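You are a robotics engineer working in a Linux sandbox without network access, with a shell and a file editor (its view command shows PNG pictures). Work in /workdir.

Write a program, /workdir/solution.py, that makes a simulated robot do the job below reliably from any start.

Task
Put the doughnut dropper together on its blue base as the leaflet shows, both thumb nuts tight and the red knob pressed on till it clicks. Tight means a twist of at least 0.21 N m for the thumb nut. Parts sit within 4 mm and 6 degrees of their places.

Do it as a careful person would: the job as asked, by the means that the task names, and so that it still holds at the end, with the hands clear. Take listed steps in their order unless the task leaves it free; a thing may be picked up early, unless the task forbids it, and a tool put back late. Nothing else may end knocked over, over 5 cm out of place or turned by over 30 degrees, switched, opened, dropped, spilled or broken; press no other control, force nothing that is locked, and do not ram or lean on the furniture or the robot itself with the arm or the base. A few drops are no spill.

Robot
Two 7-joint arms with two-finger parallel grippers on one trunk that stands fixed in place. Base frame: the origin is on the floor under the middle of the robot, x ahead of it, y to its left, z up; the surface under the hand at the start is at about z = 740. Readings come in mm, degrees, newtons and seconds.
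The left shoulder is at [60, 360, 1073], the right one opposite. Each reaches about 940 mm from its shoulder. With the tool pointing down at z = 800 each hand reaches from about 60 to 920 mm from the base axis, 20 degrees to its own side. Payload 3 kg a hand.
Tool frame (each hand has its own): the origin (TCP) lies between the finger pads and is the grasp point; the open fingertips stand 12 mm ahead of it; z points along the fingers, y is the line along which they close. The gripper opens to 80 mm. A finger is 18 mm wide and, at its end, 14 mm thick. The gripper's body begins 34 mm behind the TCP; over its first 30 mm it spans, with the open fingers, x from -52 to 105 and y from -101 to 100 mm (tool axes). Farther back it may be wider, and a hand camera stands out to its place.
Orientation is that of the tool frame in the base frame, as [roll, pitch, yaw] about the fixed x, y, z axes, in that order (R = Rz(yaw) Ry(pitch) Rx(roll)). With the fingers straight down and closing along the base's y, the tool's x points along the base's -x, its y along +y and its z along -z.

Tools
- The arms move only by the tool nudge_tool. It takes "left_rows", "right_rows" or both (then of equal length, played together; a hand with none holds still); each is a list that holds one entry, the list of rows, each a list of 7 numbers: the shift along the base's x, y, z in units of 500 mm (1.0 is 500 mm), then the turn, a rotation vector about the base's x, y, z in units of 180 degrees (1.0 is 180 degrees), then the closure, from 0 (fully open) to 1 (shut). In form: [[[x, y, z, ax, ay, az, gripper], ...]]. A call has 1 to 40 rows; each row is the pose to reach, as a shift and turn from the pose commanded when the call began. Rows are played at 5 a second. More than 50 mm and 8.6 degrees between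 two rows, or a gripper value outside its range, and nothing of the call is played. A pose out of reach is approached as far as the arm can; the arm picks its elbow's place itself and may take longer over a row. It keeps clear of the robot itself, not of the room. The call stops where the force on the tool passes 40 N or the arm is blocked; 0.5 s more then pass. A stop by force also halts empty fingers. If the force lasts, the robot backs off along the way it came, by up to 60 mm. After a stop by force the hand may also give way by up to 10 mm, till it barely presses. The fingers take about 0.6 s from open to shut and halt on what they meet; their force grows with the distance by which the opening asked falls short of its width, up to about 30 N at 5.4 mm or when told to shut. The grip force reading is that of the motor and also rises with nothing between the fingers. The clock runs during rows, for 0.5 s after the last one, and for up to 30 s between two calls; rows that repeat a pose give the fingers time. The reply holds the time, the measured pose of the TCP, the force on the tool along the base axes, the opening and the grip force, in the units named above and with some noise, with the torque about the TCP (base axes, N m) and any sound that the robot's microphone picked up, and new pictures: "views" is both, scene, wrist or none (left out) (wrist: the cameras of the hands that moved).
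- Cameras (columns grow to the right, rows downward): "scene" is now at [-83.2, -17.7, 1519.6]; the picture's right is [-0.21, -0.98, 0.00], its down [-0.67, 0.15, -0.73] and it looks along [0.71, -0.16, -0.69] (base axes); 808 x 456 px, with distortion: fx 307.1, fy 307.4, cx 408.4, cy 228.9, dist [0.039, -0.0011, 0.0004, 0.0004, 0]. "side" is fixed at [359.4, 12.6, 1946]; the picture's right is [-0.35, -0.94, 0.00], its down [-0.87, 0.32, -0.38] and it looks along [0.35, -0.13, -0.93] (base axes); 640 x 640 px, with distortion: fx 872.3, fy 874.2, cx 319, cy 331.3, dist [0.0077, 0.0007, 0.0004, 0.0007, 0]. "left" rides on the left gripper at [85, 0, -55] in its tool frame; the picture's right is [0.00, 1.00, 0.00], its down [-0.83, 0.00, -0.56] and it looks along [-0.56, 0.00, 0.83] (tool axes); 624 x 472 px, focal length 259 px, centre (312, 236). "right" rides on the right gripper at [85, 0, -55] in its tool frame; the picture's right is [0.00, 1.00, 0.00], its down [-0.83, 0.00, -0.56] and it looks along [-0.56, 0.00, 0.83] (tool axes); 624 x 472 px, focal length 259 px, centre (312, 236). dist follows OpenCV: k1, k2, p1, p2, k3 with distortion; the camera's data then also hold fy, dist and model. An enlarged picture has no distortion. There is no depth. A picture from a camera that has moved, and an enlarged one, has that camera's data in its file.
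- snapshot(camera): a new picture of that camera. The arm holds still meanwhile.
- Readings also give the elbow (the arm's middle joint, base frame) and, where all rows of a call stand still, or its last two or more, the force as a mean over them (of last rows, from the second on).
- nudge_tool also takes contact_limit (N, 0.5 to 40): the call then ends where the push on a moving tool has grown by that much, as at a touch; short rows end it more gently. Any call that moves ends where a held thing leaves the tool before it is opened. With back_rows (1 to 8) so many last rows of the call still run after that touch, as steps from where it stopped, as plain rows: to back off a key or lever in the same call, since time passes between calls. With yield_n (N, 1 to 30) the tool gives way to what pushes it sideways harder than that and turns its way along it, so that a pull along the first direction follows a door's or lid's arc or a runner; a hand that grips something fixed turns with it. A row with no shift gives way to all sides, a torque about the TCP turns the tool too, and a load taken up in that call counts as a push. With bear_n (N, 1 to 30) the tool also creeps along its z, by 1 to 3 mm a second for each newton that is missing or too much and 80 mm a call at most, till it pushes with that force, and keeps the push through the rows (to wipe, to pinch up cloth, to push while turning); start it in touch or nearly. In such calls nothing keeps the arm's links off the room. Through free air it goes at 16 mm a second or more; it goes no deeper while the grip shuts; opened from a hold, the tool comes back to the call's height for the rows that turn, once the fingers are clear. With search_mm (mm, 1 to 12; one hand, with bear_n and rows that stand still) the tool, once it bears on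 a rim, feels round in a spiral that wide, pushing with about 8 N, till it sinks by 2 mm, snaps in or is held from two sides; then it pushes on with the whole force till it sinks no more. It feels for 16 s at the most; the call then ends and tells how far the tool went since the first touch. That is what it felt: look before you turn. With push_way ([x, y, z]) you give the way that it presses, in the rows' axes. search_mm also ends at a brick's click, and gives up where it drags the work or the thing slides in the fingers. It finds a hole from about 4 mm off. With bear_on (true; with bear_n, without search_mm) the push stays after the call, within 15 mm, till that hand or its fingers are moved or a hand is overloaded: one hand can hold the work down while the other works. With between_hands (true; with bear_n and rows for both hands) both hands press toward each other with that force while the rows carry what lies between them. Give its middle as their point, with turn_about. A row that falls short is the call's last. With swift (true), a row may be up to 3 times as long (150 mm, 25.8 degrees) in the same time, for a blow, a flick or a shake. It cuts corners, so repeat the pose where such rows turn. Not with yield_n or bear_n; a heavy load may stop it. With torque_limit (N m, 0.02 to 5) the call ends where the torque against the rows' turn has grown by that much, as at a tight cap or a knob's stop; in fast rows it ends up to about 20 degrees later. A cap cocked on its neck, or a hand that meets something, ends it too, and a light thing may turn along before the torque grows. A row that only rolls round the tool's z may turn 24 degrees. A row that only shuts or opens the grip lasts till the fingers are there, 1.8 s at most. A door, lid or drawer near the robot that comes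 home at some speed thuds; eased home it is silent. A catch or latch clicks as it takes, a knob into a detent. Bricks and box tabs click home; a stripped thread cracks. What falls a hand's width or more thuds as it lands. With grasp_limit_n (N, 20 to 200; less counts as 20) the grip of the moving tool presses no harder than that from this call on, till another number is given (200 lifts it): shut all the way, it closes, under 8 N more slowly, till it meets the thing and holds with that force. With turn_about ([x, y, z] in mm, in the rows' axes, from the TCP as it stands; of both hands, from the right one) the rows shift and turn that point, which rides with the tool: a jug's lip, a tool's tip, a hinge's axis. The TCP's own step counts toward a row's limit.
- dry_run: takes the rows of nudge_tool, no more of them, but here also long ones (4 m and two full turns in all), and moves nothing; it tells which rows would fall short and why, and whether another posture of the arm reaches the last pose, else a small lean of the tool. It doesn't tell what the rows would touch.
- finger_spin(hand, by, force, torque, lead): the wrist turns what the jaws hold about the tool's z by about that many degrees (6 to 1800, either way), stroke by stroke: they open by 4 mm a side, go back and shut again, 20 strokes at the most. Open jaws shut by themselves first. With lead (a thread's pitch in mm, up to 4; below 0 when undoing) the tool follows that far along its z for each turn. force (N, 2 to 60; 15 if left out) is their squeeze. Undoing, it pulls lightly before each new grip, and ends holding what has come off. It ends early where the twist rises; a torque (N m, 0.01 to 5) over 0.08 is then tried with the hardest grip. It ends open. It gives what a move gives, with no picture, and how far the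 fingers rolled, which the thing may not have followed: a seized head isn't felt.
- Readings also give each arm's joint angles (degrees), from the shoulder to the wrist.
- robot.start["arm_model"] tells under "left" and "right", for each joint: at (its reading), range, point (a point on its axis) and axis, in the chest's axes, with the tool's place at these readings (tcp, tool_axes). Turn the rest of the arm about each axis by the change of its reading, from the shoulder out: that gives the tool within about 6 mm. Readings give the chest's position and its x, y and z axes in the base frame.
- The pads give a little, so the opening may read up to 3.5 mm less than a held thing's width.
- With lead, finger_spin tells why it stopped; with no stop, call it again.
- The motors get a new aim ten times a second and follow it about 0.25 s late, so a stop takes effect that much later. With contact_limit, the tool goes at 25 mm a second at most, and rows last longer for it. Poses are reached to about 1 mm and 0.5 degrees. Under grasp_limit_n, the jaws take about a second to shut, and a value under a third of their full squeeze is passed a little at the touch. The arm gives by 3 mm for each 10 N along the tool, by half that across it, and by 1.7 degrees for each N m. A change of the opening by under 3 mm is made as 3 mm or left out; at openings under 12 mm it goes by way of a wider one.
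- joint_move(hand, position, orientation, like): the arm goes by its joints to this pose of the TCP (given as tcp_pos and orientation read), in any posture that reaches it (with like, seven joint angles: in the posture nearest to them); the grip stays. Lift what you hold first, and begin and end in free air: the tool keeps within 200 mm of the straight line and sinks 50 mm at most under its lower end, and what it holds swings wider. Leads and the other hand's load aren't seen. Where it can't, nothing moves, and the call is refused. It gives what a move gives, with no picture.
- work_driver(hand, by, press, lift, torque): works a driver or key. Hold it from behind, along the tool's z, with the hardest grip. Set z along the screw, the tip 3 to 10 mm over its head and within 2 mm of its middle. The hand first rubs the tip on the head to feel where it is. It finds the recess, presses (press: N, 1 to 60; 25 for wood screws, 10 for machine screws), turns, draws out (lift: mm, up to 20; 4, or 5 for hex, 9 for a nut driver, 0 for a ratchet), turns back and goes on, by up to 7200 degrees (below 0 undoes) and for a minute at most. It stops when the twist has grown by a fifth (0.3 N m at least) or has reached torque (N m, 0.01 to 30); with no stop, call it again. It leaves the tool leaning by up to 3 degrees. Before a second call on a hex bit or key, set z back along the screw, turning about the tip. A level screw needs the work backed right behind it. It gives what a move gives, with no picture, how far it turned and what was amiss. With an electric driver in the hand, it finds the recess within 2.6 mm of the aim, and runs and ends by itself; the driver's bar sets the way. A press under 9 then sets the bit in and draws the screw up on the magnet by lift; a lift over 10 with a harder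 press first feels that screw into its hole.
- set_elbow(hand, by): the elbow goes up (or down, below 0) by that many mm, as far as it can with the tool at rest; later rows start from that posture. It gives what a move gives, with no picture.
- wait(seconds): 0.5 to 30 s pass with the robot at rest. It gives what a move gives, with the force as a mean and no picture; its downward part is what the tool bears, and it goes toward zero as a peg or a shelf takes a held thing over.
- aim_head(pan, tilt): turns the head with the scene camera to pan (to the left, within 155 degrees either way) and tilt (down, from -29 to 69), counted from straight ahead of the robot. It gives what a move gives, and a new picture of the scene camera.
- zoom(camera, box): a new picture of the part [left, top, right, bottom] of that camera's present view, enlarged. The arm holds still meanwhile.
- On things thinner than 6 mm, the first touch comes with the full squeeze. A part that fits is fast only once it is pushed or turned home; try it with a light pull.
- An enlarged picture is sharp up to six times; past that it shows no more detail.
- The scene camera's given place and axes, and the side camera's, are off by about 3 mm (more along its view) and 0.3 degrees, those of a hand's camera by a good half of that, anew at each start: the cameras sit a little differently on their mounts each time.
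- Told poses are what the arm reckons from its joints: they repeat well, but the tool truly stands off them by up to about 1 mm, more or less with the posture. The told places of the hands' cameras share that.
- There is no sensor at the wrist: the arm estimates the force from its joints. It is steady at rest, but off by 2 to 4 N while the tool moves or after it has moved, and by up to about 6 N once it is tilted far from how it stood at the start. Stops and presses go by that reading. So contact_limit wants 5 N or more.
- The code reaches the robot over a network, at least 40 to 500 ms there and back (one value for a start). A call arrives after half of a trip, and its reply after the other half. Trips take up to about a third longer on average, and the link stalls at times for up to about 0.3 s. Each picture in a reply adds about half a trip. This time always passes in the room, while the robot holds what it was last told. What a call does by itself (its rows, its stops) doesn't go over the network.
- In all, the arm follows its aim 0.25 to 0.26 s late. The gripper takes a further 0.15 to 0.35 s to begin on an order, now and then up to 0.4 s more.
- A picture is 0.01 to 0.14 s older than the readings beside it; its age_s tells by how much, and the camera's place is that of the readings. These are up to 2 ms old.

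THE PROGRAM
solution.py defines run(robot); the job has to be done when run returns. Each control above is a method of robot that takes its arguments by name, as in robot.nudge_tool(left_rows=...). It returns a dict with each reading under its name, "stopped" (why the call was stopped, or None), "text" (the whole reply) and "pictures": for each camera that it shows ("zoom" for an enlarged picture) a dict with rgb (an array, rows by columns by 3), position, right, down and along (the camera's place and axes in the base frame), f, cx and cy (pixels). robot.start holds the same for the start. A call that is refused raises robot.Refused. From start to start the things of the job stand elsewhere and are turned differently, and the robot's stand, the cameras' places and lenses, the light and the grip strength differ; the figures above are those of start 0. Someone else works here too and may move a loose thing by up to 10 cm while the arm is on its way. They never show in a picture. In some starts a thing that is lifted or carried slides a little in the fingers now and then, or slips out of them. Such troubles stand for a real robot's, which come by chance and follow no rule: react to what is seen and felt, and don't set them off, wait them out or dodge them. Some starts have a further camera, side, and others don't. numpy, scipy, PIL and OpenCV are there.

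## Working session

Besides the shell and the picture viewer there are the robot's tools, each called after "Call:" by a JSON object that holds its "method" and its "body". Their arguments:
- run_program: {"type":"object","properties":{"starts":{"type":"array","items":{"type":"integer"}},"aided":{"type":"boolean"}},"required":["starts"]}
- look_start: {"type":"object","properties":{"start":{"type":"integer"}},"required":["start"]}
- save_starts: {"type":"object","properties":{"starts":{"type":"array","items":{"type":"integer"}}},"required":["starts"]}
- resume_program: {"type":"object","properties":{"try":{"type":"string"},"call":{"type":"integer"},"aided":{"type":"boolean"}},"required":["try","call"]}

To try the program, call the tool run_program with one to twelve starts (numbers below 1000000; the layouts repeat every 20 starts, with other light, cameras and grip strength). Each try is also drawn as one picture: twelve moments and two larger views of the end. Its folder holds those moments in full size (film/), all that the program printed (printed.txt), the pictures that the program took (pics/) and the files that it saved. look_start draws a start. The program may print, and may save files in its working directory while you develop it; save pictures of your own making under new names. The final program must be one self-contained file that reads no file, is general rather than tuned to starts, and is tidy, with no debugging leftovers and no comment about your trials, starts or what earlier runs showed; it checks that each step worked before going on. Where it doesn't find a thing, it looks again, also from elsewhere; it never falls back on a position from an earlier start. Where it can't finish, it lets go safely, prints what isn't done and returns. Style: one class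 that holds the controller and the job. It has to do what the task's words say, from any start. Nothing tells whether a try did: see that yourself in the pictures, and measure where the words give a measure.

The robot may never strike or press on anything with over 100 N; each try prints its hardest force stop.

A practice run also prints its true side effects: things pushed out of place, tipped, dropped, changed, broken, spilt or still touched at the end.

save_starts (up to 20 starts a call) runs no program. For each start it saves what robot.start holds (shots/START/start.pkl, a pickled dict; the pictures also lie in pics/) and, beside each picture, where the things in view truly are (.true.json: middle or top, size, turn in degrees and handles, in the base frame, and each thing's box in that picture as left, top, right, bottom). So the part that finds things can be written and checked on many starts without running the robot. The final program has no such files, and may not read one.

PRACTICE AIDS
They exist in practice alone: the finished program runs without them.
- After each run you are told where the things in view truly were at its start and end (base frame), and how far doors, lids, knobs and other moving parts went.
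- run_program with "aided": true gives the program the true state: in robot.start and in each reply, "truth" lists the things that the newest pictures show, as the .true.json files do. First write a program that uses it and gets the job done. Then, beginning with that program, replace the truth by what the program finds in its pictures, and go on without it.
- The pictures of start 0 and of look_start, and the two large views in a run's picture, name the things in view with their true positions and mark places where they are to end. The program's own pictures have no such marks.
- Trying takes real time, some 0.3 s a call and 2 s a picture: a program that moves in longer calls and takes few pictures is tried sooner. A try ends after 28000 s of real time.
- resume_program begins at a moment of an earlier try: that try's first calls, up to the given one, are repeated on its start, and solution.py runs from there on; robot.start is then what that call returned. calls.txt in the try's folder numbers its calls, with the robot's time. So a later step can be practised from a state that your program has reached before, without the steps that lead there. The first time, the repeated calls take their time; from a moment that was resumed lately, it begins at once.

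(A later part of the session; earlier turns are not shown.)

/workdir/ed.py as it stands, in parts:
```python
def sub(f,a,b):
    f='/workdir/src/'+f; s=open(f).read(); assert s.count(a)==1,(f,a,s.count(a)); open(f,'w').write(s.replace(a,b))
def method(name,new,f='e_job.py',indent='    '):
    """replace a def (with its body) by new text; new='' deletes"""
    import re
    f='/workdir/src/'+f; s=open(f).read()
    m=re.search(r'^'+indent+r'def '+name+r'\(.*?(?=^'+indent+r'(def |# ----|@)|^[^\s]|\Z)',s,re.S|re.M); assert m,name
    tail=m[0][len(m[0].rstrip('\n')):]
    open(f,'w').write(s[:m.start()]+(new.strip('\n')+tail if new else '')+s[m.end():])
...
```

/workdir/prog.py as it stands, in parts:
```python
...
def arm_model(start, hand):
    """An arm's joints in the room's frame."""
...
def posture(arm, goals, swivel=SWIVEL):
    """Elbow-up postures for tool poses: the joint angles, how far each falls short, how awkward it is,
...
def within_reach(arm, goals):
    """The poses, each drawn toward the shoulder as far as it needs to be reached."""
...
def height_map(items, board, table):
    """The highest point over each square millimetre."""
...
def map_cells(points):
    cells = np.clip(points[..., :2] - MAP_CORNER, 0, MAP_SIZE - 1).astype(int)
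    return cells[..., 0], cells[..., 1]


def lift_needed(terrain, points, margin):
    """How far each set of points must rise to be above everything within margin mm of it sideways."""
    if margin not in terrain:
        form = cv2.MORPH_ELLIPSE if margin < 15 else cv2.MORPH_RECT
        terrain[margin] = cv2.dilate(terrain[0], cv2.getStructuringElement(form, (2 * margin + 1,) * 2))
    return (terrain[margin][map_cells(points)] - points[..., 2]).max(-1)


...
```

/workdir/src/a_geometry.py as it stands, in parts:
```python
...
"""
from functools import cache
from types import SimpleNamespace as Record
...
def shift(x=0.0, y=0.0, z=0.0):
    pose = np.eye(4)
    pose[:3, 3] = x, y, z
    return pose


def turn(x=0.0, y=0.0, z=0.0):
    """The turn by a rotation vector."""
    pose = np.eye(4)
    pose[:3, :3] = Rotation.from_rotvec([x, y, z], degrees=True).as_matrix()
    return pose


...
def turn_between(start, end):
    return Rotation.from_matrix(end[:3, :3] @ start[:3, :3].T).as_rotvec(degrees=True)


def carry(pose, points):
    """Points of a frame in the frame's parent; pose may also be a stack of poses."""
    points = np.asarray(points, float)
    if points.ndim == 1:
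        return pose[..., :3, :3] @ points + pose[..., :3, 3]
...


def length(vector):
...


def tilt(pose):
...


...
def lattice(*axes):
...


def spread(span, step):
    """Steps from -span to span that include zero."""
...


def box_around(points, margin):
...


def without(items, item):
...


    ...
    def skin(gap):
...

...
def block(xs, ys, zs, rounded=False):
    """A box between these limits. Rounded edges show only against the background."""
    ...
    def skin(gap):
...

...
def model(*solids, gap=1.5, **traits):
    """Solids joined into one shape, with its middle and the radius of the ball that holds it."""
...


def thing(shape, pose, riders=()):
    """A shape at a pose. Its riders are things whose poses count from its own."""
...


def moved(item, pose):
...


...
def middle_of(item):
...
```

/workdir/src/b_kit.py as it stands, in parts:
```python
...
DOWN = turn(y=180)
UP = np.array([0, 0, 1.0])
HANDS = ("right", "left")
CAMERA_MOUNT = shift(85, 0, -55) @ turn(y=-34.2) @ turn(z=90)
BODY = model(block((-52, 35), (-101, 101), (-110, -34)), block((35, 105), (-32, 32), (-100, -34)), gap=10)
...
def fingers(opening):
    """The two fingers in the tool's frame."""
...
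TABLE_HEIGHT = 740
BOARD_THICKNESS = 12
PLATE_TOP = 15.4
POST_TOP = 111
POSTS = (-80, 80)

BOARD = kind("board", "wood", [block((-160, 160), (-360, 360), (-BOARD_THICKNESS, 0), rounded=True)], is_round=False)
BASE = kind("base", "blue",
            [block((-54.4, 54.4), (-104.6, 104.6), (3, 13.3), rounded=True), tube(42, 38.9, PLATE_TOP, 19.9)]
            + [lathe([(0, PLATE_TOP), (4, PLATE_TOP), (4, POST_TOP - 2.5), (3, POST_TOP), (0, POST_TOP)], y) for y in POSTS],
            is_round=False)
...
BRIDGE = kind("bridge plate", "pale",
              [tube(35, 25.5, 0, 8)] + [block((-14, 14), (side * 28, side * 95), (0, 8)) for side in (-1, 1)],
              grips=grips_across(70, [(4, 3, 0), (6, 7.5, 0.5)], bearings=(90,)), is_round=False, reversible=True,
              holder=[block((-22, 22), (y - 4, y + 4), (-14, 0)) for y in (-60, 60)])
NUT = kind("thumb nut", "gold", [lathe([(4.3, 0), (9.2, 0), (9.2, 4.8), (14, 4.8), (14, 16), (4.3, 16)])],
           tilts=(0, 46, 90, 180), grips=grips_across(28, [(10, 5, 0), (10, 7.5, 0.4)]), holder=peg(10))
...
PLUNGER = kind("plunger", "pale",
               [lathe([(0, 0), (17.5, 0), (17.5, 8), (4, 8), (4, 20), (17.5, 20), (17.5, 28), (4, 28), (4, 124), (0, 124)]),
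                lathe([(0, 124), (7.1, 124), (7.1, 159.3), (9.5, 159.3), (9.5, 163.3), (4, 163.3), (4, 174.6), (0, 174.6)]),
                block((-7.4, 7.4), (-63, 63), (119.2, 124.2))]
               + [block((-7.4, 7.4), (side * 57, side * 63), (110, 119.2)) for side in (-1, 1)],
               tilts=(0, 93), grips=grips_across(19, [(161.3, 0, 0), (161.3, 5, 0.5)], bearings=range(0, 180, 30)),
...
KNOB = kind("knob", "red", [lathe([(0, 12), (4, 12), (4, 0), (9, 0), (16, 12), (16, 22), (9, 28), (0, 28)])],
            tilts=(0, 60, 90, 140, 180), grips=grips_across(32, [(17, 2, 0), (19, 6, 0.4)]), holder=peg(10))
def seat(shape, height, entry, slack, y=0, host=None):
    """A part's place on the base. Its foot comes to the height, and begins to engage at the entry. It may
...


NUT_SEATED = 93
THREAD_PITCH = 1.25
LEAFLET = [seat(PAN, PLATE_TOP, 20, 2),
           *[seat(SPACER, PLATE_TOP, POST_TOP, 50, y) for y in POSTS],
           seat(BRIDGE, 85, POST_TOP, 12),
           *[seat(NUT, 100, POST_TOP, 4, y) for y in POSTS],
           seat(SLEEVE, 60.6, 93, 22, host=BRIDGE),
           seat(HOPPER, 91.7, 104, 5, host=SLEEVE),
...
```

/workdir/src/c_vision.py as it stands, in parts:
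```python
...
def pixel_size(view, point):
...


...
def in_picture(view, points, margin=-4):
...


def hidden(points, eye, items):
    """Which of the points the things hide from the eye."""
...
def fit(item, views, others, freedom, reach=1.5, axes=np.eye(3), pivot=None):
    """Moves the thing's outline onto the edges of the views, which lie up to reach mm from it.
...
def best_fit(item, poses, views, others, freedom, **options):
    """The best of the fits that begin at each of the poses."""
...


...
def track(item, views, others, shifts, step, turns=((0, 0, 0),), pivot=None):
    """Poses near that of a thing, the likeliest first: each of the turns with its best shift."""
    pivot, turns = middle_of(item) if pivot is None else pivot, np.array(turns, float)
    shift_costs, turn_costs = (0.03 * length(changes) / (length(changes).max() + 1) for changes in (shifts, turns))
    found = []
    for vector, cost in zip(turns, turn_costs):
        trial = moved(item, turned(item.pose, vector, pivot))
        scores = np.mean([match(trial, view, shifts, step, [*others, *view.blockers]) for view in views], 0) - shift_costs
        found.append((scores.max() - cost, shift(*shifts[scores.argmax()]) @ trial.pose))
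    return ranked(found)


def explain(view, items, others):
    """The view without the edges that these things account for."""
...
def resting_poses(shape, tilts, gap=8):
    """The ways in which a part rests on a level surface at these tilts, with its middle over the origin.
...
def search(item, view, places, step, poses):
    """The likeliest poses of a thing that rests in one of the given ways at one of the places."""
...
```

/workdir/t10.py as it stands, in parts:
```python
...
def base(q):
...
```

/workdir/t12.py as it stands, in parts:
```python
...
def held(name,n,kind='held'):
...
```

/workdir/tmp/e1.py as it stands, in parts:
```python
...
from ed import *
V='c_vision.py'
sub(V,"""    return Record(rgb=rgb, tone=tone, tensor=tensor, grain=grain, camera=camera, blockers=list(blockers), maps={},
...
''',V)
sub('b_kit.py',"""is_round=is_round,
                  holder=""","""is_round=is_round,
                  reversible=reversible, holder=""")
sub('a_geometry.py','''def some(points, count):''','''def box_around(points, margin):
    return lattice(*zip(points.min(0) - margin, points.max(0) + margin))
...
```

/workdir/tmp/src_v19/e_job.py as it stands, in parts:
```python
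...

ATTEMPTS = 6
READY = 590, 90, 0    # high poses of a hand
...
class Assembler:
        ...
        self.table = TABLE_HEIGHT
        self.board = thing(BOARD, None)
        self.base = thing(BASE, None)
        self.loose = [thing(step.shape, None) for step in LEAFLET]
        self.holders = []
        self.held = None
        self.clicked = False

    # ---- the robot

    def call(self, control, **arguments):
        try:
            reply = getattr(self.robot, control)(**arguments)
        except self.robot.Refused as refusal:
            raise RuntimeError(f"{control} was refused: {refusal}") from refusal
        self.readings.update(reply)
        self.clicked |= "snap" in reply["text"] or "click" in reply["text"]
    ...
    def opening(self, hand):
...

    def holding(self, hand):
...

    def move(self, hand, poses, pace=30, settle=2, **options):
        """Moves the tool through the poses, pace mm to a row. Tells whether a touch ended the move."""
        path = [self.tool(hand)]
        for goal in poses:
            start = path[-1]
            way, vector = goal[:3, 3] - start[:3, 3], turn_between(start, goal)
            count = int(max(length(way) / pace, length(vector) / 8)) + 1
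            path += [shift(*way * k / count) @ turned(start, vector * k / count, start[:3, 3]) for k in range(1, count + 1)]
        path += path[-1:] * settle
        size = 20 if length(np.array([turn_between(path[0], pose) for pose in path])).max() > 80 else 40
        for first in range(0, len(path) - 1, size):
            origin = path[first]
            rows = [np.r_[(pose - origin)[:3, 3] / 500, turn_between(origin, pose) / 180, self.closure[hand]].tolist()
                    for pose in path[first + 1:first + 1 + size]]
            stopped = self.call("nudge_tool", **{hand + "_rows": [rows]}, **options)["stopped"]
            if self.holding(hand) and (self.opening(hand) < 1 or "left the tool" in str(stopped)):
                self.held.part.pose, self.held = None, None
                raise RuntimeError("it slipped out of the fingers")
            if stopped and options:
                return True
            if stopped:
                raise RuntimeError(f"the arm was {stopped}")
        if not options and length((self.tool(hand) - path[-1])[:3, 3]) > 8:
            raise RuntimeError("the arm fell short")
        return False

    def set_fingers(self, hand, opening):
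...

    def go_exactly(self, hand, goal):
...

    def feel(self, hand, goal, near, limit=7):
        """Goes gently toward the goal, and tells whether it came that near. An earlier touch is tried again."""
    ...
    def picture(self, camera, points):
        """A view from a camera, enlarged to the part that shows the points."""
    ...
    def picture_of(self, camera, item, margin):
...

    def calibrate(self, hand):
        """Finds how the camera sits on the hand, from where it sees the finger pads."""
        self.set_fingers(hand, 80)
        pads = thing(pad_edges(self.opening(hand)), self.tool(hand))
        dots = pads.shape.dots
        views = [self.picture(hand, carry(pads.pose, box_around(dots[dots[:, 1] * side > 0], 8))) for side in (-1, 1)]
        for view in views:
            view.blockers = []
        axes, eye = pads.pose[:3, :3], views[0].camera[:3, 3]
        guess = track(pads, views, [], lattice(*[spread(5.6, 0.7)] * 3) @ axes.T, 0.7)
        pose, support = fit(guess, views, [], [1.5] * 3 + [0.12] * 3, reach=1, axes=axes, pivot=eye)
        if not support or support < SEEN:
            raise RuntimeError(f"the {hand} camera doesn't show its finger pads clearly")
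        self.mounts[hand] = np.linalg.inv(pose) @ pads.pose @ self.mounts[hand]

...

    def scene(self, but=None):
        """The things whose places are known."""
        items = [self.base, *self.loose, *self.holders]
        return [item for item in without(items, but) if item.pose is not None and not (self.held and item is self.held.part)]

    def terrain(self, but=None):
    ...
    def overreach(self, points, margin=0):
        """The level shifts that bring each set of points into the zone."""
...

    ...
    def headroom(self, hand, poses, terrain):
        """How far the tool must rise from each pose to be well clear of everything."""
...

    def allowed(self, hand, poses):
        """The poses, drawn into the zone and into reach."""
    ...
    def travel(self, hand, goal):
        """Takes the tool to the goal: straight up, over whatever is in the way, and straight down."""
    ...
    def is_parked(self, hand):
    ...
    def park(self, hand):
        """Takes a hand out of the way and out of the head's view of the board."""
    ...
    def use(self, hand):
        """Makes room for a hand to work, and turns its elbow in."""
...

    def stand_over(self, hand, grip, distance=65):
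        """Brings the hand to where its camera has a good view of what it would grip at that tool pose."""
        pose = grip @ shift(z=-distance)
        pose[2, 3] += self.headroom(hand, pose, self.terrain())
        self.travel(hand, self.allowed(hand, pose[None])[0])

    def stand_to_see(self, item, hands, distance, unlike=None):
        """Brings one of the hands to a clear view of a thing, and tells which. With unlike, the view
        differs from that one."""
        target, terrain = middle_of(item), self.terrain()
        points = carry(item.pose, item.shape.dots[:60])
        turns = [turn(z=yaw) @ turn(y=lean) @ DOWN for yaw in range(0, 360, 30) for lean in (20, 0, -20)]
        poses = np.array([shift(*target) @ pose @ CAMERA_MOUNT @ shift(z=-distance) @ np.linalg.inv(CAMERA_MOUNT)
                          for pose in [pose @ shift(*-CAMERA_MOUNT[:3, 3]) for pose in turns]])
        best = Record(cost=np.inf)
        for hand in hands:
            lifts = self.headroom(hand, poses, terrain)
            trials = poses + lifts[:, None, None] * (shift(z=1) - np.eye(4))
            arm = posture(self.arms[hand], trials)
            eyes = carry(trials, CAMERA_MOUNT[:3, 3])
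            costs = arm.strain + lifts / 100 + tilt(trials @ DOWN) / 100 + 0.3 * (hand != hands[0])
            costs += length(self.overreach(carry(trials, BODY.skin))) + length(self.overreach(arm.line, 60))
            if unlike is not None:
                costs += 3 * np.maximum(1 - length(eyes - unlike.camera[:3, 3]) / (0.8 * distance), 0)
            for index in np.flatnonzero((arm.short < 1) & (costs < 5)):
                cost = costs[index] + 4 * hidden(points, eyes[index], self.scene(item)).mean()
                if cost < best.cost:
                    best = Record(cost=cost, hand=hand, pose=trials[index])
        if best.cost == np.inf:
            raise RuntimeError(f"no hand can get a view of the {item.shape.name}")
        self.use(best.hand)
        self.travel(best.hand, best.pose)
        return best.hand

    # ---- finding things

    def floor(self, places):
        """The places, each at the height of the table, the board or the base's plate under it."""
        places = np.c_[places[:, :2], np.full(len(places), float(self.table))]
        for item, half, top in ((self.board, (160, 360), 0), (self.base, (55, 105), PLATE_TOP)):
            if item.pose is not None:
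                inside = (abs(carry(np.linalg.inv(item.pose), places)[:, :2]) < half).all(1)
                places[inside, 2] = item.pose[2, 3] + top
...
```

```bash
cd /workdir && grep -h "fit pads" runs/01[89]*/out.txt | awk '{print $7}' | sort -n | head -3; cat > tmp/e2.py <<'E'
import sys,re; sys.path.insert(0,'/workdir')
from ed import *
J='e_job.py'
s=open('/workdir/src/e_job.py').read()
a=s.index('ATTEMPTS = 6'); b=s.index('    # ---- the robot')
s=s[:a]+'''ATTEMPTS = 8
READY = 590, 90, 0    # high poses of a hand
PARKED = 380, 0, 90
SEEN = 0.45           # support from which a thing counts as seen
BACK = shift(z=-25)   # the last stretch to a grip goes along the fingers
HOVER = 35            # height over its entry at which a part is lined up with its seat
TWIST = 0.3           # N m asked of the wrist for a tight nut
PATCH = model(block((-130, 130), (-130, 130), (3, 4)), gap=20)   # what one look covers in a search


class Assembler:
    """Controls the robot and does the job. Whatever goes wrong in a task raises RuntimeError.

    Each part is either lost, loose at a known pose, held, or a rider of the base."""

    def __init__(self, robot):
        self.robot = robot
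        self.readings = dict(robot.start)
        self.cameras = dict(robot.start["pictures"])
        self.arms = {hand: arm_model(robot.start, hand) for hand in HANDS}
        self.mounts = {hand: CAMERA_MOUNT for hand in HANDS}
        self.closure = {hand: 0.0 for hand in HANDS}
        self.head_error = np.zeros(3)
        self.table = TABLE_HEIGHT
        self.board = thing(BOARD, None)
        self.base = thing(BASE, None)
        self.lost = [thing(step.shape, None) for step in LEAFLET]
        self.loose = []
        self.holders = []
        self.held = None
        self.clicked = False

'''+s[b:]
a=s.index('    # ---- finding things')
s=s[:a]+open('/workdir/tmp/tail.py').read()
open('/workdir/src/e_job.py','w').write(s)
sub(J,'''                self.held.part.pose, self.held = None, None
                raise''','''                part, self.held = moved(self.held.part, self.tool(hand) @ self.held.pose), None
                self.lose(part)
                raise''')
sub(J,'''        guess = track(pads, views, [], lattice(*[spread(5.6, 0.7)] * 3) @ axes.T, 0.7)
        pose, support = fit(guess, views, [], [1.5] * 3 + [0.12] * 3, reach=1, axes=axes, pivot=eye)
        if not support or support < SEEN:''','''        poses = track(pads, views, [], lattice(*[spread(5.6, 0.7)] * 3) @ axes.T, 0.7)
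        pose, support = best_fit(pads, poses, views, [], [1.5] * 3 + [0.12] * 3, reach=1, axes=axes, pivot=eye)
        if support < SEEN:''')
method('scene','''
    def scene(self, but=None):
        """The things whose places are known."""
        return [item for item in without([self.base, *self.loose, *self.holders], but) if item.pose is not None]
''')
method('stand_over','''
    def stand_over(self, hand, grip, distance=65):
        """Brings the open hand to where its camera has a good view of what it would grip at that tool pose."""
        self.use(hand)
        self.closure[hand] = 0.0
        pose = grip @ shift(z=-distance)
        pose[2, 3] += self.headroom(hand, pose, self.terrain())
        self.travel(hand, self.allowed(hand, pose[None])[0])
''')
method('stand_to_see','''
    def stand_to_see(self, item, hands, distance, earlier=()):
        """Brings one of the hands to a clear view of a thing, unlike the earlier views. Tells which, if any."""
        target, terrain = middle_of(item), self.terrain()
        points = carry(item.pose, item.shape.dots[:60])
        turns = [turn(z=yaw) @ turn(y=lean) @ DOWN for yaw in range(0, 360, 30) for lean in (20, 0, -20)]
        aim = shift(*-carry(CAMERA_MOUNT, UP * distance))
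        poses = np.array([shift(*target) @ pose @ aim for pose in turns])
        best = Record(cost=np.inf, hand=None)
        for hand in hands:
            lifts = self.headroom(hand, poses, terrain)
            trials = poses + lifts[:, None, None] * (shift(z=1) - np.eye(4))
            arm = posture(self.arms[hand], trials)
            eyes = carry(trials, CAMERA_MOUNT[:3, 3])
            costs = arm.strain + lifts / 100 + tilt(trials @ DOWN) / 100 + 0.3 * (hand != hands[0])
            costs += length(self.overreach(carry(trials, BODY.skin))) + length(self.overreach(arm.line, 60))
            for view in earlier:
                costs += 3 * np.maximum(1 - length(eyes - view.camera[:3, 3]) / (0.8 * distance), 0)
            for index in np.flatnonzero((arm.short < 1) & (costs < 5)):
                cost = costs[index] + 4 * hidden(points, eyes[index], self.scene(item)).mean()
                if cost < best.cost:
                    best = Record(cost=cost, hand=hand, pose=trials[index])
        if best.hand:
            self.use(best.hand)
            self.closure[best.hand] = 0.0
            self.travel(best.hand, best.pose)
        return best.hand

    def views_of(self, item, distance, margin):
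        """Views of a thing from two sides, as far as the hands can get them."""
        views, hands = [], HANDS
        for _ in range(2):
            hand = self.stand_to_see(item, hands, distance, views)
            if hand:
                views.append(self.picture_of(hand, item, margin))
                hands = [hand]
        return views
''')
sub('a_geometry.py','from functools import cache','import re\nfrom functools import cache, partial')
E
cat > tmp/tail.py <<'E'
    # ---- finding things

    def note(self, part, pose):
        part.pose = pose
        self.lost, self.loose = without(self.lost, part), without(self.loose, part) + [part]

    def lose(self, part):
        """Counts a part as lost; it keeps its last pose as a hint."""
        self.lost, self.loose = without(self.lost, part) + [part], without(self.loose, part)

    def floor(self, places):
        """The places, each at the height of the table, the board or the base's plate under it."""
        places = np.c_[places[:, :2], np.full(len(places), float(self.table))]
        for item, half, top in ((self.board, (160, 360), 0), (self.base, (55, 105), PLATE_TOP)):
            inside = (abs(carry(np.linalg.inv(item.pose), places)[:, :2]) < half).all(1)
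            places[inside, 2] = item.pose[2, 3] + top
        return places

    def fallen(self, part):
        """The pose of a part after a fall straight down."""
        return shift(z=min(lift_needed(self.terrain(part), carry(part.pose, part.shape.dots), 1), 0)) @ part.pose

    def refind(self, item, view, span, rise=1.0):
        """The pose of a thing that has slid by up to span mm, or None if it isn't to be seen there."""
        step, others = max(1.0, 1.5 * pixel_size(view, middle_of(item))), self.scene(item)
        spin = 0 if item.shape.is_round and tilt(item.pose) < 5 else 6
        shifts = lattice(spread(span, step), spread(span, step), [0])
        poses = track(item, [view], others, shifts, step, spread(spin, 2)[:, None] * UP)
        pose, support = best_fit(item, poses[:2], [view], others, [5, 5, rise, 0, 0, spin], reach=1.5 * step)
        return pose if support > SEEN else None

    def measure(self, item, views, span, step, turns, freedom):
        """The pose of a thing that lies within span mm and one of the turns, or None if the views don't show it."""
        if not views:
            return None
        others = self.scene(item)
        poses = track(item, views, [], lattice(*[spread(span, step)] * 3), step, turns)
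        pose = best_fit(item, poses[:8], views, others, freedom, reach=1.5 * step)[0]
        pose = fit(moved(item, pose), views, others, freedom)[0]
        supports = [fit(moved(item, pose), [view], others, [0.7] * 3 + [0] * 3)[1] for view in views]
        return pose if np.mean(supports) > SEEN else None

    def find_base(self):
        """Finds the base from the head, which turns to other sides if it must. Returns the view that shows it."""
        places = lattice(np.arange(350, 1050, 5.0), np.arange(-650, 650, 5.0), [self.table + BOARD_THICKNESS])
        pan, slope = self.readings["head pan, tilt"]
        for aim in (None, (0, 45), (pan - 35, slope), (pan + 35, slope)):
            if aim:
                self.cameras["scene"] = self.call("aim_head", pan=aim[0], tilt=aim[1])["pictures"]["scene"]
            view = self.picture("scene", box_around(places, 0))
            poses = search(self.base, view, places, 5, resting_poses(BASE, [0]))
            pose, support = best_fit(self.base, poses[:4], [view], [], [5, 5, 1, 0, 0, 4], reach=5)
            if support > SEEN:
                self.base.pose = pose
                return view
        raise RuntimeError("the blue base is nowhere to be seen")

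    def measure_base(self):
        """Measures the base, height and all, with a hand."""
        views = self.views_of(self.base, 230, 30)
        pose = self.measure(self.base, views, 25, 2.5, spread(3, 1.5)[:, None] * UP, [5, 5, 5, 0, 0, 3])
        if pose is None:
            raise RuntimeError("the hand doesn't see the base where the head did")
        self.base.pose = pose

    def board_view(self):
        for hand in HANDS:
            self.park(hand)
        return self.picture("scene", box_around(carry(self.board.pose, BOARD.skin), 50))

    def sighting(self, part, view, places, tilts):
        """The likeliest pose of a part that rests at one of the places, and its support.

        places(step) gives them at a spacing."""
        step = float(np.clip(part.shape.radius / 12, 3, 5))
        places, poses = places(step), resting_poses(part.shape, tilts)
        if part.shape is BRIDGE:
            poses += [shift(z=REST_HEIGHT) @ pose for pose in poses]
        poses = search(part, view, places[in_picture(view, places)], step, poses)
        spin = 0 if part.shape.is_round and not any(tilts) else 4
        return best_fit(part, poses[:6], [view], self.scene(), [5, 5, 1, 0, 0, spin], reach=3)

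    def find_kit(self):
        """Finds the base, the board and the parts that stand on it, and sets the head's view right by the base."""
        for hand in HANDS:
            self.park(hand)
        view = self.find_base()
        places = self.base.pose[:3, 3] + lattice(spread(200, 7), spread(250, 7), [0])
        poses = search(self.board, view, places, 7, [turn(z=angle) for angle in spread(45, 1.5)])
        pose, support = best_fit(self.board, poses[:3], [view], [self.base], [5, 5, 1, 0, 0, 4], reach=8)
        if support < SEEN:
            raise RuntimeError("the board can't be made out")
        self.board.pose = pose
        view = explain(self.board_view(), [self.board, *self.scene()], self.scene())
        for part in sorted(self.lost, key=lambda part: -part.shape.radius):
            pose, support = self.sighting(part, view, self.places_on_board, [0])
            if support > SEEN:
                self.note(part, pose)
                holders = [thing(part.shape.holder, pose)] if part.shape.holder else []
                self.holders += holders
                view = explain(view, [part, *holders], self.scene())
        seen = self.base.pose
        self.measure_base()
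        error = (seen - self.base.pose)[:3, 3]
        for item in [self.board, *self.scene(self.base)]:
            item.pose = shift(*-error) @ item.pose
        self.head_error += error
        self.board.pose[2, 3] = self.base.pose[2, 3]
        self.table = self.base.pose[2, 3] - BOARD_THICKNESS

    def places_on_board(self, step):
        return self.floor(carry(self.board.pose, lattice(spread(180, step), spread(380, step), [0])))

    def places_around(self, spot, step):
        """Places near a spot: on the floor, and again on top of whatever stands there."""
        places = self.floor(spot + lattice(spread(170, step), spread(170, step), [0]))
        rises = lift_needed(self.terrain(), places[:, None], 2)
        return np.vstack([places, (places + rises[:, None] * UP)[rises > 8]])

    def leads(self, part):
        """Poses near which a lost part may be: under its last place, and wherever something like it is seen."""
        spots = list(carry(self.board.pose, lattice([-140, 140], [-320, 0, 320], [0])))
        if part.pose is not None:
            last = middle_of(part)
            spots = sorted([self.floor(last[None])[0], *spots], key=lambda spot: length((spot - last)[:2]))
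            step = LEAFLET[len(self.base.riders)]
            in_line = step.shape is part.shape and length((self.seat_pose(step)[:3, 3] - last)[:2]) < 15
            yield from [self.seat_pose(step)] * int(in_line) + [self.fallen(part)]
        for spot, by_hand in [(spot, way) for group in (spots[:1], spots[1:]) for way in (0, 1) for spot in group]:
            patch = thing(PATCH, shift(*spot))
            for hand in () if by_hand else HANDS:
                self.park(hand)
            camera = self.stand_to_see(patch, HANDS, 340) if by_hand else "scene"
            if camera:
                view = explain(self.picture_of(camera, patch, 40 + part.shape.radius), [self.board, *self.scene()], self.scene())
                pose, support = self.sighting(part, view, partial(self.places_around, spot), part.shape.tilts)
                if support > SEEN / 2:
                    yield pose

    def inspect(self, part, lead):
        """Looks closely whether a part lies near a pose, however it is turned, and notes where. Tells whether it does."""
        shape, hint = part.shape, part.pose
        self.note(part, lead)
        others = self.scene(part)
        views = [explain(view, [self.board, *others], others) for view in self.views_of(part, 150 + shape.radius, 30)]
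        step = float(np.clip(shape.radius / 12, 2, 5))
        angle = np.degrees(2.2 * step / shape.radius)
        if shape.is_round:
            turns = lattice(spread(180, angle), spread(180, angle), [0])
            turns = turns[length(turns) < (95 if shape.reversible else 181)]
        else:
            turns = lattice(*[spread(32, angle)] * 3)
        pose = self.measure(part, views, 20 + step, step, turns @ lead[:3, :3].T, [5, 5, 5, 8, 8, 8])
        part.pose = hint if pose is None else pose
        if pose is None:
            self.lose(part)
        return pose is not None

    def survey(self):
        """Looks over the board, and searches for whatever isn't where it was."""
        view = self.board_view()
        if self.refind(self.base, view, 4) is None:
            self.find_base()
            self.measure_base()
        for part in self.loose:
            if self.refind(part, view, 5) is None:
                self.lose(part)
        self.find_lost()

    def find_lost(self):
        for part in self.lost:
            if not any(self.inspect(part, lead) for lead in self.leads(part)):
                print(f"The {part.shape.name} is nowhere to be seen.")

    def follow_base(self, hand):
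        """Measures the base and what is built on it again, from where the hand is."""
        self.base.pose[2, 3] = self.board.pose[2, 3]
        pose = self.refind(self.base, self.picture_of(hand, self.base, 15), 10, rise=0.3)
        if pose is None:
            raise RuntimeError("the base isn't where it was")
        self.base.pose = pose

    def refit(self, hand, part, others, play):
        """The pose of a part on the base that may be off by play mm sideways, or None if it isn't seen there."""
        view = self.picture_of(hand, part, 12)
        shifts = lattice(spread(play, 1), spread(play, 1), spread(4, 1))
        poses = track(part, [view], others, shifts, 1, spread(0 if part.shape.is_round else 24, 2)[:, None] * UP)
        pose, support = best_fit(part, poses[:3], [view], others, [play / 3, play / 3, 1, 1, 1, 2])
        return pose if support > SEEN else None

    def follow_rider(self, hand, rider, play=4):
        """Measures a mounted part again; tells whether it is seen."""
        others = [thing(BASE, self.base.pose, without(self.base.riders, rider)), *self.scene(self.base)]
        pose = self.refit(hand, moved(rider, self.base.pose @ rider.pose), others, play)
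        if pose is not None:
            rider.pose = np.linalg.inv(self.base.pose) @ pose
        return pose is not None

    def follow_held(self):
        """Looks how the part now sits between the fingers, and tells by how many degrees it has turned there."""
        hand, part = self.held.hand, self.held.part
        tool = self.tool(hand)
        part.pose = tool @ self.held.pose
        axes, pivot, fits = tool[:3, :3], tool[:3, 3], []
        for swing, step, margin in ((16, 1, 12), (100, 2, 2 * part.shape.radius)):
            view = self.picture_of(hand, part, margin)
            del view.blockers[1:]
            shifts = lattice(spread(10 * step, step), spread(2, step), spread(10 * step, step)) @ axes.T
            turns = [turn_between(np.eye(4), turn(*pitch * axes[:, 1]) @ turn(*spin * part.pose[:3, 2]))
                     for pitch in spread(swing, 2 * step) for spin in spread(0 if part.shape.is_round else 24, 3 * step)]
            poses = track(part, [view], self.scene(), shifts, step, turns, pivot)
            fits.append(best_fit(part, poses[:4], [view], self.scene(), [3, 0.7, 3, 2, 4, 2],
                                 reach=2.5 * step, axes=axes, pivot=pivot))
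            if fits[0][1] > 1.35 * SEEN:
                break
        pose, support = max(fits, key=lambda result: result[1])
        if support < SEEN:
            raise RuntimeError("it can't be made out between the fingers")
        self.held.pose = np.linalg.inv(tool) @ pose
        return length(turn_between(part.pose, pose))

    # ---- choosing grips

    def ways(self, shape, pose, terrain, grips, rise=45, lifts=(0,)):
        """For each hand and grip, the least awkward way of holding a part at a pose, with room to rise from there.

        The part may be turned by its symmetries, and held higher by one of the lifts. Returns the costs, and the
        part's poses, with a row for each hand."""
        costs = np.full((len(HANDS), len(grips)), np.inf)
        poses = np.zeros((len(HANDS), len(grips), 4, 4))
        level = pose[:3, :3].T @ UP
        if shape.is_round and abs(level[2]) < 0.999:
            pose = pose @ turn(z=np.degrees(np.arctan2(level[1], level[0])))
        parts = pose @ shape.symmetries
        tools = parts @ np.array([grip.pose for grip in grips])[:, None]
        which, spin = np.nonzero(tilt(tools @ DOWN) < 76)
        tools = tools[which, spin]
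        tips = np.array([fingers(grip.opening).skin for grip in grips])[which]
        body, back_body = carry(tools, BODY.skin), carry(tools @ BACK, BODY.skin)
        tips, back_tips = carry(tools, tips), carry(tools @ BACK, tips)
        own = height_map([thing(shape, pose)], None, 0)
        free = (lift_needed(own, body, 3) < -2) & (lift_needed(own, back_tips, 2) < 0)
        free &= length(self.overreach(np.concatenate([body, back_body], 1))) == 0
        tight, roomy = (np.max([lift_needed(terrain, body, wide) + wide, lift_needed(terrain, back_body, wide) + wide,
                                lift_needed(terrain, tips, narrow) + 0.5, lift_needed(terrain, back_tips, narrow)], 0)
                        for wide, narrow in ((4, 2), (12, 6)))
        for lift in lifts:
            index = np.flatnonzero(free & (tight < lift))
            for row, hand in enumerate(HANDS if len(index) else ()):
                low = posture(self.arms[hand], shift(z=lift) @ tools[index])
                high = posture(self.arms[hand], shift(z=max(lift, rise)) @ tools[index])
                cost = (np.maximum(low.strain, high.strain) + (tilt(tools[index] @ DOWN) / 30) ** 2
                        + 0.7 * (roomy[index] > lift) + 1.5 * bool(lift) + lift / 30)
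                cost[(np.maximum(low.short, high.short) > 1) | (lift_needed(terrain, low.line, 55) > -55)
                     | (length(self.overreach(low.line, 55)) > 0)] = np.inf
                for k in np.argsort(cost):
                    if cost[k] < costs[row, which[index[k]]]:
                        costs[row, which[index[k]]] = cost[k]
                        poses[row, which[index[k]]] = shift(z=lift) @ parts[spin[index[k]]]
        return costs, poses

    def seat_pose(self, step):
        pose = self.base.pose @ shift(0, step.y, step.height)
        if step.host:
            host = self.rider(step.host)
            pose[:2, 3] = carry(self.base.pose @ host.pose, UP * host.shape.skin[:, 2].max())[:2]
        return pose

    def sits(self, part, step):
        """Whether a part's pose is that of its seat."""
        seats = self.seat_pose(step) @ part.shape.symmetries
        gap = middle_of(part) - carry(seats[0], part.shape.middle)
        axes = [2] if part.shape.is_round else [1, 2]
        agreement = (seats[:, :3, axes] * part.pose[:3, axes]).sum(1).min(1).max()
        return length(gap[:2]) < 3.3 and abs(gap[2]) < 3.5 and agreement > np.cos(np.radians(3.5))

    def rider(self, shape):
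        return next(rider for rider in self.base.riders if rider.shape is shape)

    def free_spots(self, part, count):
        """Roomy places on the board, or on the table just before it, that are near to both arms."""
        bare = height_map([], self.board, self.table)[0]
        taken = cv2.dilate((self.terrain(part)[0] > bare).astype(np.uint8), np.ones((5, 5), np.uint8))
        room = cv2.distanceTransform(1 - taken, cv2.DIST_L2, 3)
        width = part.shape.radius
        local = np.vstack([lattice(spread(150 - width, 15), spread(330 - width, 15), [0]),
                           lattice([-200 - width], spread(300, 15), [0])])
        places = carry(self.board.pose, local)
        far = np.max([length((places - arm.points[0])[:, :2]) for arm in self.arms.values()], 0)
        merit = np.minimum(room[map_cells(places)], width + 110) - 0.4 * np.maximum(far - 700, 0) - 25 * (local[:, 0] < -160)
        merit[room[map_cells(places)] < width + 20] = -np.inf
        spots = []
        while len(spots) < count and merit.max() > -np.inf:
            spots.append(places[merit.argmax()])
            merit[length(places - spots[-1]) < 90] = -np.inf
        return self.floor(np.array(spots).reshape(-1, 3))

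    def plan(self, part, step):
        """Chooses the hand and the grip that bring a part to its seat, or else to a better place to take it from.

        A part that is held keeps its hand and grip. Without a step it is only to be put down."""
        shape, terrain = part.shape, self.terrain(part)
        extra = np.array([grip.cost for grip in shape.grips])

        def into_seat(grips):
            return self.ways(shape, self.seat_pose(step), terrain, grips, step.entry - step.height + HOVER,
                             (0, step.slack / 2, step.slack))

        def choice(costs, goals, final):
            index = np.unravel_index((takes + costs).argmin(), costs.shape)
            return Record(cost=(takes + costs)[index], hand=HANDS[index[0]], grip=grips[index[1]],
                          start=starts[index], end=goals[index], final=final)

        if self.held:
            grips = [Record(pose=np.linalg.inv(self.held.pose), opening=self.held.opening)]
            takes = np.array([[0 if self.holding(hand) else np.inf] for hand in HANDS])
            starts = np.tile(part.pose, (len(HANDS), 1, 1, 1))
        else:
            takes, starts = self.ways(shape, part.pose, terrain, shape.grips)
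            usable = np.flatnonzero(takes.min(0) < np.inf)
            if not len(usable):
                raise RuntimeError("no hand can get at it")
            grips, takes, starts = [shape.grips[k] for k in usable], (takes + extra)[:, usable], starts[:, usable]
        best = choice(*into_seat(grips), True) if step else Record(cost=np.inf)
        puts = into_seat(shape.grips)[0] + extra if step and best.cost > 9 else extra
        for angle in shape.tilts:
            if best.cost > (20 if angle else 9) and angle < tilt(part.pose) + 10:
                for spot in self.free_spots(part, 3 if angle else 4):
                    for rest in resting_poses(shape, [angle], 0.8 * max(shape.radius, 30)):
                        option = choice(*self.ways(shape, shift(*spot) @ rest, terrain, grips, 45, (0, 6, 14, 24)), False)
                        if option.cost < best.cost:
                            onward = (self.ways(shape, shift(*spot) @ rest, terrain, shape.grips)[0] + puts).min()
                            option.cost += 2 + min(onward, 15 + angle / 5)
                            best = min(best, option, key=lambda entry: entry.cost)
        if best.cost == np.inf:
            raise RuntimeError("no hand can bring it on from where it is")
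        return best

    # ---- handling

    def take(self, part, step):
        """Looks at a part from close by and picks it up."""
        plan = self.plan(part, step)
        for _ in range(3):
            hand = plan.hand
            self.stand_over(hand, plan.start @ plan.grip.pose)
            pose = self.refind(part, self.picture_of(hand, part, 22), 16)
            if pose is None:
                self.lose(part)
                raise RuntimeError("it isn't where it was")
            part.pose = pose
            plan = self.plan(part, step)
            if plan.hand == hand:
                break
        hand, grip = plan.hand, plan.grip
        self.use(hand)
        try:
            self.reach_for(hand, plan.start @ grip.pose, grip.opening)
            self.set_fingers(hand, 0)
            if not -4.5 < self.opening(hand) - grip.width < 2.5 or self.opening(hand) < 1:
                self.let_go(hand, grip.opening)
                raise RuntimeError("the fingers didn't close on it as they should")
        except RuntimeError:
            grip.cost += 1
            self.lose(part)
            raise
        inside = np.linalg.inv(self.tool(hand)) @ plan.start
        inside[1, 3] = np.linalg.inv(grip.pose)[1, 3]
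        self.held = Record(hand=hand, part=part, pose=inside, opening=grip.opening)
        self.loose, self.clicked = without(self.loose, part), False
        for _ in range(5):
            self.move(hand, [shift(z=45) @ self.tool(hand)], pace=15, settle=0)
            if self.follow_held() < 8:
                break

    def reach_for(self, hand, goal, opening):
        """Brings the open fingers gently around what they are to grip."""
        self.closure[hand] = 1 - opening / 80
        near = goal @ BACK
        self.travel(hand, shift(z=self.headroom(hand, near, self.terrain())) @ near)
        if not (self.feel(hand, near, 2) and self.feel(hand, goal, 2.5)):
            self.move(hand, [self.tool(hand) @ BACK], pace=12)
            raise RuntimeError("something is in the hand's way")

    def let_go(self, hand, opening):
        """Opens the fingers and draws them back; what they held lies loose from then on."""
        if self.holding(hand):
            self.note(self.held.part, self.tool(hand) @ self.held.pose)
            self.held = None
        self.set_fingers(hand, opening)
        self.move(hand, [self.tool(hand) @ BACK], pace=12, settle=0)

    def tool_for(self, pose):
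        """The tool's pose that puts the held part at a pose."""
        return pose @ np.linalg.inv(self.held.pose)

    def bring(self, step):
        """Carries the held part to over its next place, and plans anew if it turns in the fingers on the way."""
        for _ in range(4):
            plan = self.plan(self.held.part, step)
            rise = 25
            if plan.final:
                rise = (carry(self.seat_pose(step), step.shape.middle) - carry(plan.end, step.shape.middle))[2]
                rise += step.entry + HOVER - step.height
            self.travel(plan.hand, self.tool_for(shift(z=rise) @ plan.end))
            if self.follow_held() < 8:
                return plan
        raise RuntimeError("it keeps turning in the fingers")

    def set_down(self, pose):
        """Lowers the held part onto a free spot."""
        hand, part = self.held.hand, self.held.part
        self.feel(hand, self.tool_for(shift(z=-2) @ pose), 5, limit=6)
        self.let_go(hand, self.held.opening)
        part.pose = self.fallen(moved(part, pose))

    def line_up(self, step):
        """Measures the held part and its seat from close by."""
        hand = self.held.hand
        if step.shape is BRIDGE:
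            over = self.tool(hand)
            self.move(hand, [over @ shift(y=45)], pace=15)
            self.follow_base(hand)
            self.move(hand, [over], pace=15)
        else:
            self.follow_base(hand)
        if step.host is PLUNGER:
            self.follow_rider(hand, self.rider(PLUNGER))
        if step.y or step.host is PLUNGER:
            mouth = carry(self.seat_pose(step), UP * (step.entry - step.height))
            view = self.picture(hand, box_around(mouth[None], 14))
            self.base.pose = fit(self.base, [view], self.scene(self.base), [0.7, 0.7, 0.2, 0, 0, 0], reach=1, pivot=mouth)[0]
        self.follow_held()

    def insert(self, step, end):
        """Lowers the held part into its seat and looks how it sits; end is its planned pose at the moment of letting go."""
        hand, part = self.held.hand, self.held.part
        lift = (carry(end, part.shape.middle) - carry(self.seat_pose(step), part.shape.middle))[2]
        spin = np.linalg.inv(shift(z=lift) @ self.seat_pose(step)) @ end

        def tool_at(height, x=0.0, y=0.0):
            return self.tool_for(shift(x, y, height - step.height) @ self.seat_pose(step) @ spin)

        for aside in 1.2 * np.array([(0, 0), (0, 0), (1, 0), (-1, 0), (0, 1), (0, -1)]):
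            self.line_up(step)
            self.go_exactly(hand, tool_at(step.entry + 4, *aside))
            depth = step.height + (lift if lift > 0.5 else -3)
            if self.feel(hand, tool_at(depth, *aside), 8 if step.shape is KNOB else 5.5):
                break
            self.move(hand, [shift(z=(tool_at(step.entry + HOVER) - self.tool(hand))[2, 3]) @ self.tool(hand)], pace=15)
        else:
            if step.host and step.host is self.base.riders[-1].shape:
                host = self.base.riders.pop()
                self.note(host, self.base.pose @ host.pose)
            raise RuntimeError("it doesn't go into its place")
        self.let_go(hand, min(self.held.opening, self.opening(hand) + 14))
        part.pose = self.seat_pose(step) @ spin
        self.stand_over(hand, self.tool(hand), 45)
        pose = self.refit(hand, part, self.scene(part), 3)
        if pose is None or not self.sits(moved(part, pose), step):
            self.lose(part)
            raise RuntimeError("it doesn't seem to sit right")
        part.pose = pose

    def approach(self, rider, grip, play=4):
        """Measures a mounted part from over a grip on it. Returns the hand, and the tool's pose for that grip."""
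        def upright():
            return self.base.pose @ shift(*rider.pose[:3, 3])

        costs, poses = self.ways(rider.shape, upright(), self.terrain(), [grip])
        if costs.min() == np.inf:
            raise RuntimeError("no hand can get at it")
        hand, grip_pose = HANDS[costs.argmin()], np.linalg.inv(upright()) @ poses[costs.argmin(), 0] @ grip.pose
        self.stand_over(hand, upright() @ grip_pose)
        self.follow_base(hand)
        if not self.follow_rider(hand, rider, play):
            raise RuntimeError("it isn't to be seen in its place")
        return hand, upright() @ grip_pose

    # ---- the job

    def prepare(self):
        for hand in HANDS:
            self.calibrate(hand)
        self.find_kit()
        self.find_lost()

    def build(self, count):
        """Mounts parts in the leaflet's order till there are so many on the base."""
        for step in LEAFLET[len(self.base.riders):count]:
            self.mount(step)

    def mount(self, step):
        """Brings a part to its seat, by way of other places if need be, and makes it a rider of the base."""
        parts = [part for part in self.loose if part.shape is step.shape]
        if not parts:
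            raise RuntimeError("it hasn't been found")
        part = min(parts, key=lambda part: length(middle_of(part) - self.seat_pose(step)[:3, 3]))
        for _ in range(6):
            if self.sits(part, step):
                self.loose = without(self.loose, part)
                self.base.riders.append(moved(part, np.linalg.inv(self.base.pose) @ part.pose))
                return
            self.take(part, step)
            plan = self.bring(step)
            if plan.final:
                self.insert(step, plan.end)
            else:
                self.set_down(plan.end)
        raise RuntimeError("it can't be brought to its place")

    def tighten(self, step):
        """Runs the last nut down its thread, till it lies on the bridge and resists a fresh grip at once."""
        nut, resists = self.base.riders[-1], False
        for _ in range(8):
            nut.pose = shift(0, step.y, nut.pose[2, 3])
            hand, goal = self.approach(nut, NUT_TURNING, play=0.9)
            if resists and nut.pose[2, 3] < NUT_SEATED + 1.5:
                return
            self.reach_for(hand, goal, NUT_TURNING.opening)
            reply = self.call("finger_spin", hand=hand, by=1800, lead=THREAD_PITCH, torque=TWIST)
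            rolled = abs(float(re.search(r"rolled: *(-?[\d.]+)", reply["text"])[1]))
            resists = "rose to the torque" in str(reply["stopped"]) and rolled < 120
            nut.pose[2, 3] = max(nut.pose[2, 3] - THREAD_PITCH * rolled / 360, NUT_SEATED)
            self.let_go(hand, NUT_TURNING.opening)
        raise RuntimeError("it doesn't get tight")

    def press(self):
        """Presses on the knob with the shut fingertips, harder each time, till it clicks."""
        if self.clicked:
            return
        hand, goal = self.approach(self.rider(KNOB), KNOB_PRESSING)
        self.reach_for(hand, goal, 0)
        for limit in (16, 22, 28, 34):
            if not self.clicked:
                self.move(hand, [shift(z=-35) @ goal], pace=2, settle=0, contact_limit=limit)
                self.move(hand, [goal], pace=5, settle=0)
        if not self.clicked:
            raise RuntimeError("it didn't click")

    def straighten(self):
        """The plunger has play in the hopper: brings it over the base's middle by its knob."""
        knob, grip = self.rider(KNOB), min(KNOB.grips, key=lambda grip: grip.cost)
        for _ in range(4):
            hand, goal = self.approach(knob, grip)
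            if length(knob.pose[:2, 3]) < 1.8:
                return
            self.reach_for(hand, goal, grip.opening)
            self.set_fingers(hand, 0)
            lean = self.base.pose[:3, :2] @ knob.pose[:2, 3]
            self.move(hand, [shift(*-lean) @ self.tool(hand)], pace=1, contact_limit=12)
            knob.pose[:2, 3] = 0
            self.let_go(hand, grip.opening)
        raise RuntimeError("it still leans")

    def tasks(self):
        yield "find the parts", self.prepare
        for count, step in enumerate(LEAFLET, 1):
            yield f"fit the {step.shape.name}", partial(self.build, count)
            if step.shape is NUT:
                yield "tighten the thumb nut", partial(self.tighten, step)
        yield "press the knob home", self.press
        yield "set the plunger straight", self.straighten

    def free_hands(self):
        """Puts down what is held, and takes both hands up and away."""
        for hand in HANDS:
            if not self.is_parked(hand):
                if not self.holding(hand) and self.opening(hand) > 1:
                    self.set_fingers(hand, self.opening(hand) + 14)
                rise = np.clip(self.headroom(hand, self.tool(hand), self.terrain()), 0, 150) + 30
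                self.move(hand, within_reach(self.arms[hand], shift(z=rise) @ self.tool(hand)[None]), pace=15)
        if self.held:
            hand, part = self.held.hand, self.held.part
            part.pose = self.tool(hand) @ self.held.pose
            try:
                spot = self.plan(part, None).end
                self.travel(hand, self.tool_for(shift(z=25) @ spot))
            except RuntimeError:
                if not self.held:
                    raise
                spot = self.fallen(moved(part, self.tool(hand) @ self.held.pose))
            self.set_down(spot)
        for hand in HANDS:
            self.park(hand)

    def persist(self, name, task):
        """Does a task; after a trouble it frees the hands, looks at everything anew and begins again."""
        for attempt in range(ATTEMPTS):
            try:
                if attempt:
                    self.free_hands()
                if attempt and task != self.prepare:
                    self.survey()
                task()
                return True
            except RuntimeError as trouble:
                print(f"Trouble in the task to {name}: {trouble}.")
        return False

    def run(self):
        tasks = list(self.tasks())
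        while tasks and self.persist(*tasks[0]):
            del tasks[0]
        self.persist("clear the hands", self.free_hands)
        print("Not done: " + ", ".join(name for name, _ in tasks) if tasks else "The dropper is put together.")


def run(robot):
    Assembler(robot).run()
E
python3 tmp/e2.py && python3 - <<'E'
import sys; sys.path.insert(0,'/workdir')
from ed import *
K='b_kit.py'
sub(K,"POSTS = (-80, 80)\n","POSTS = (-80, 80)\nREST_HEIGHT = 14\n")
sub(K,"(y - 4, y + 4), (-14, 0))","(y - 4, y + 4), (-REST_HEIGHT, 0))")
sub(K,"THREAD_PITCH = 1.25\n","THREAD_PITCH = 1.25\nNUT_TURNING = Record(pose=shift(z=17.5) @ DOWN, opening=46)\nKNOB_PRESSING = Record(pose=shift(z=44) @ DOWN, opening=0)\n")
sub('c_vision.py','''    found = []
    tile =''','''    if not len(places):
        return []
    found = []
    tile =''')
E
bash build.sh; python3 -c "import prog"; python3 -m pyflakes prog.py 2>&1 | head
```

```text
0.88
0.97
0.99
python3.13: No module named pyflakes
```

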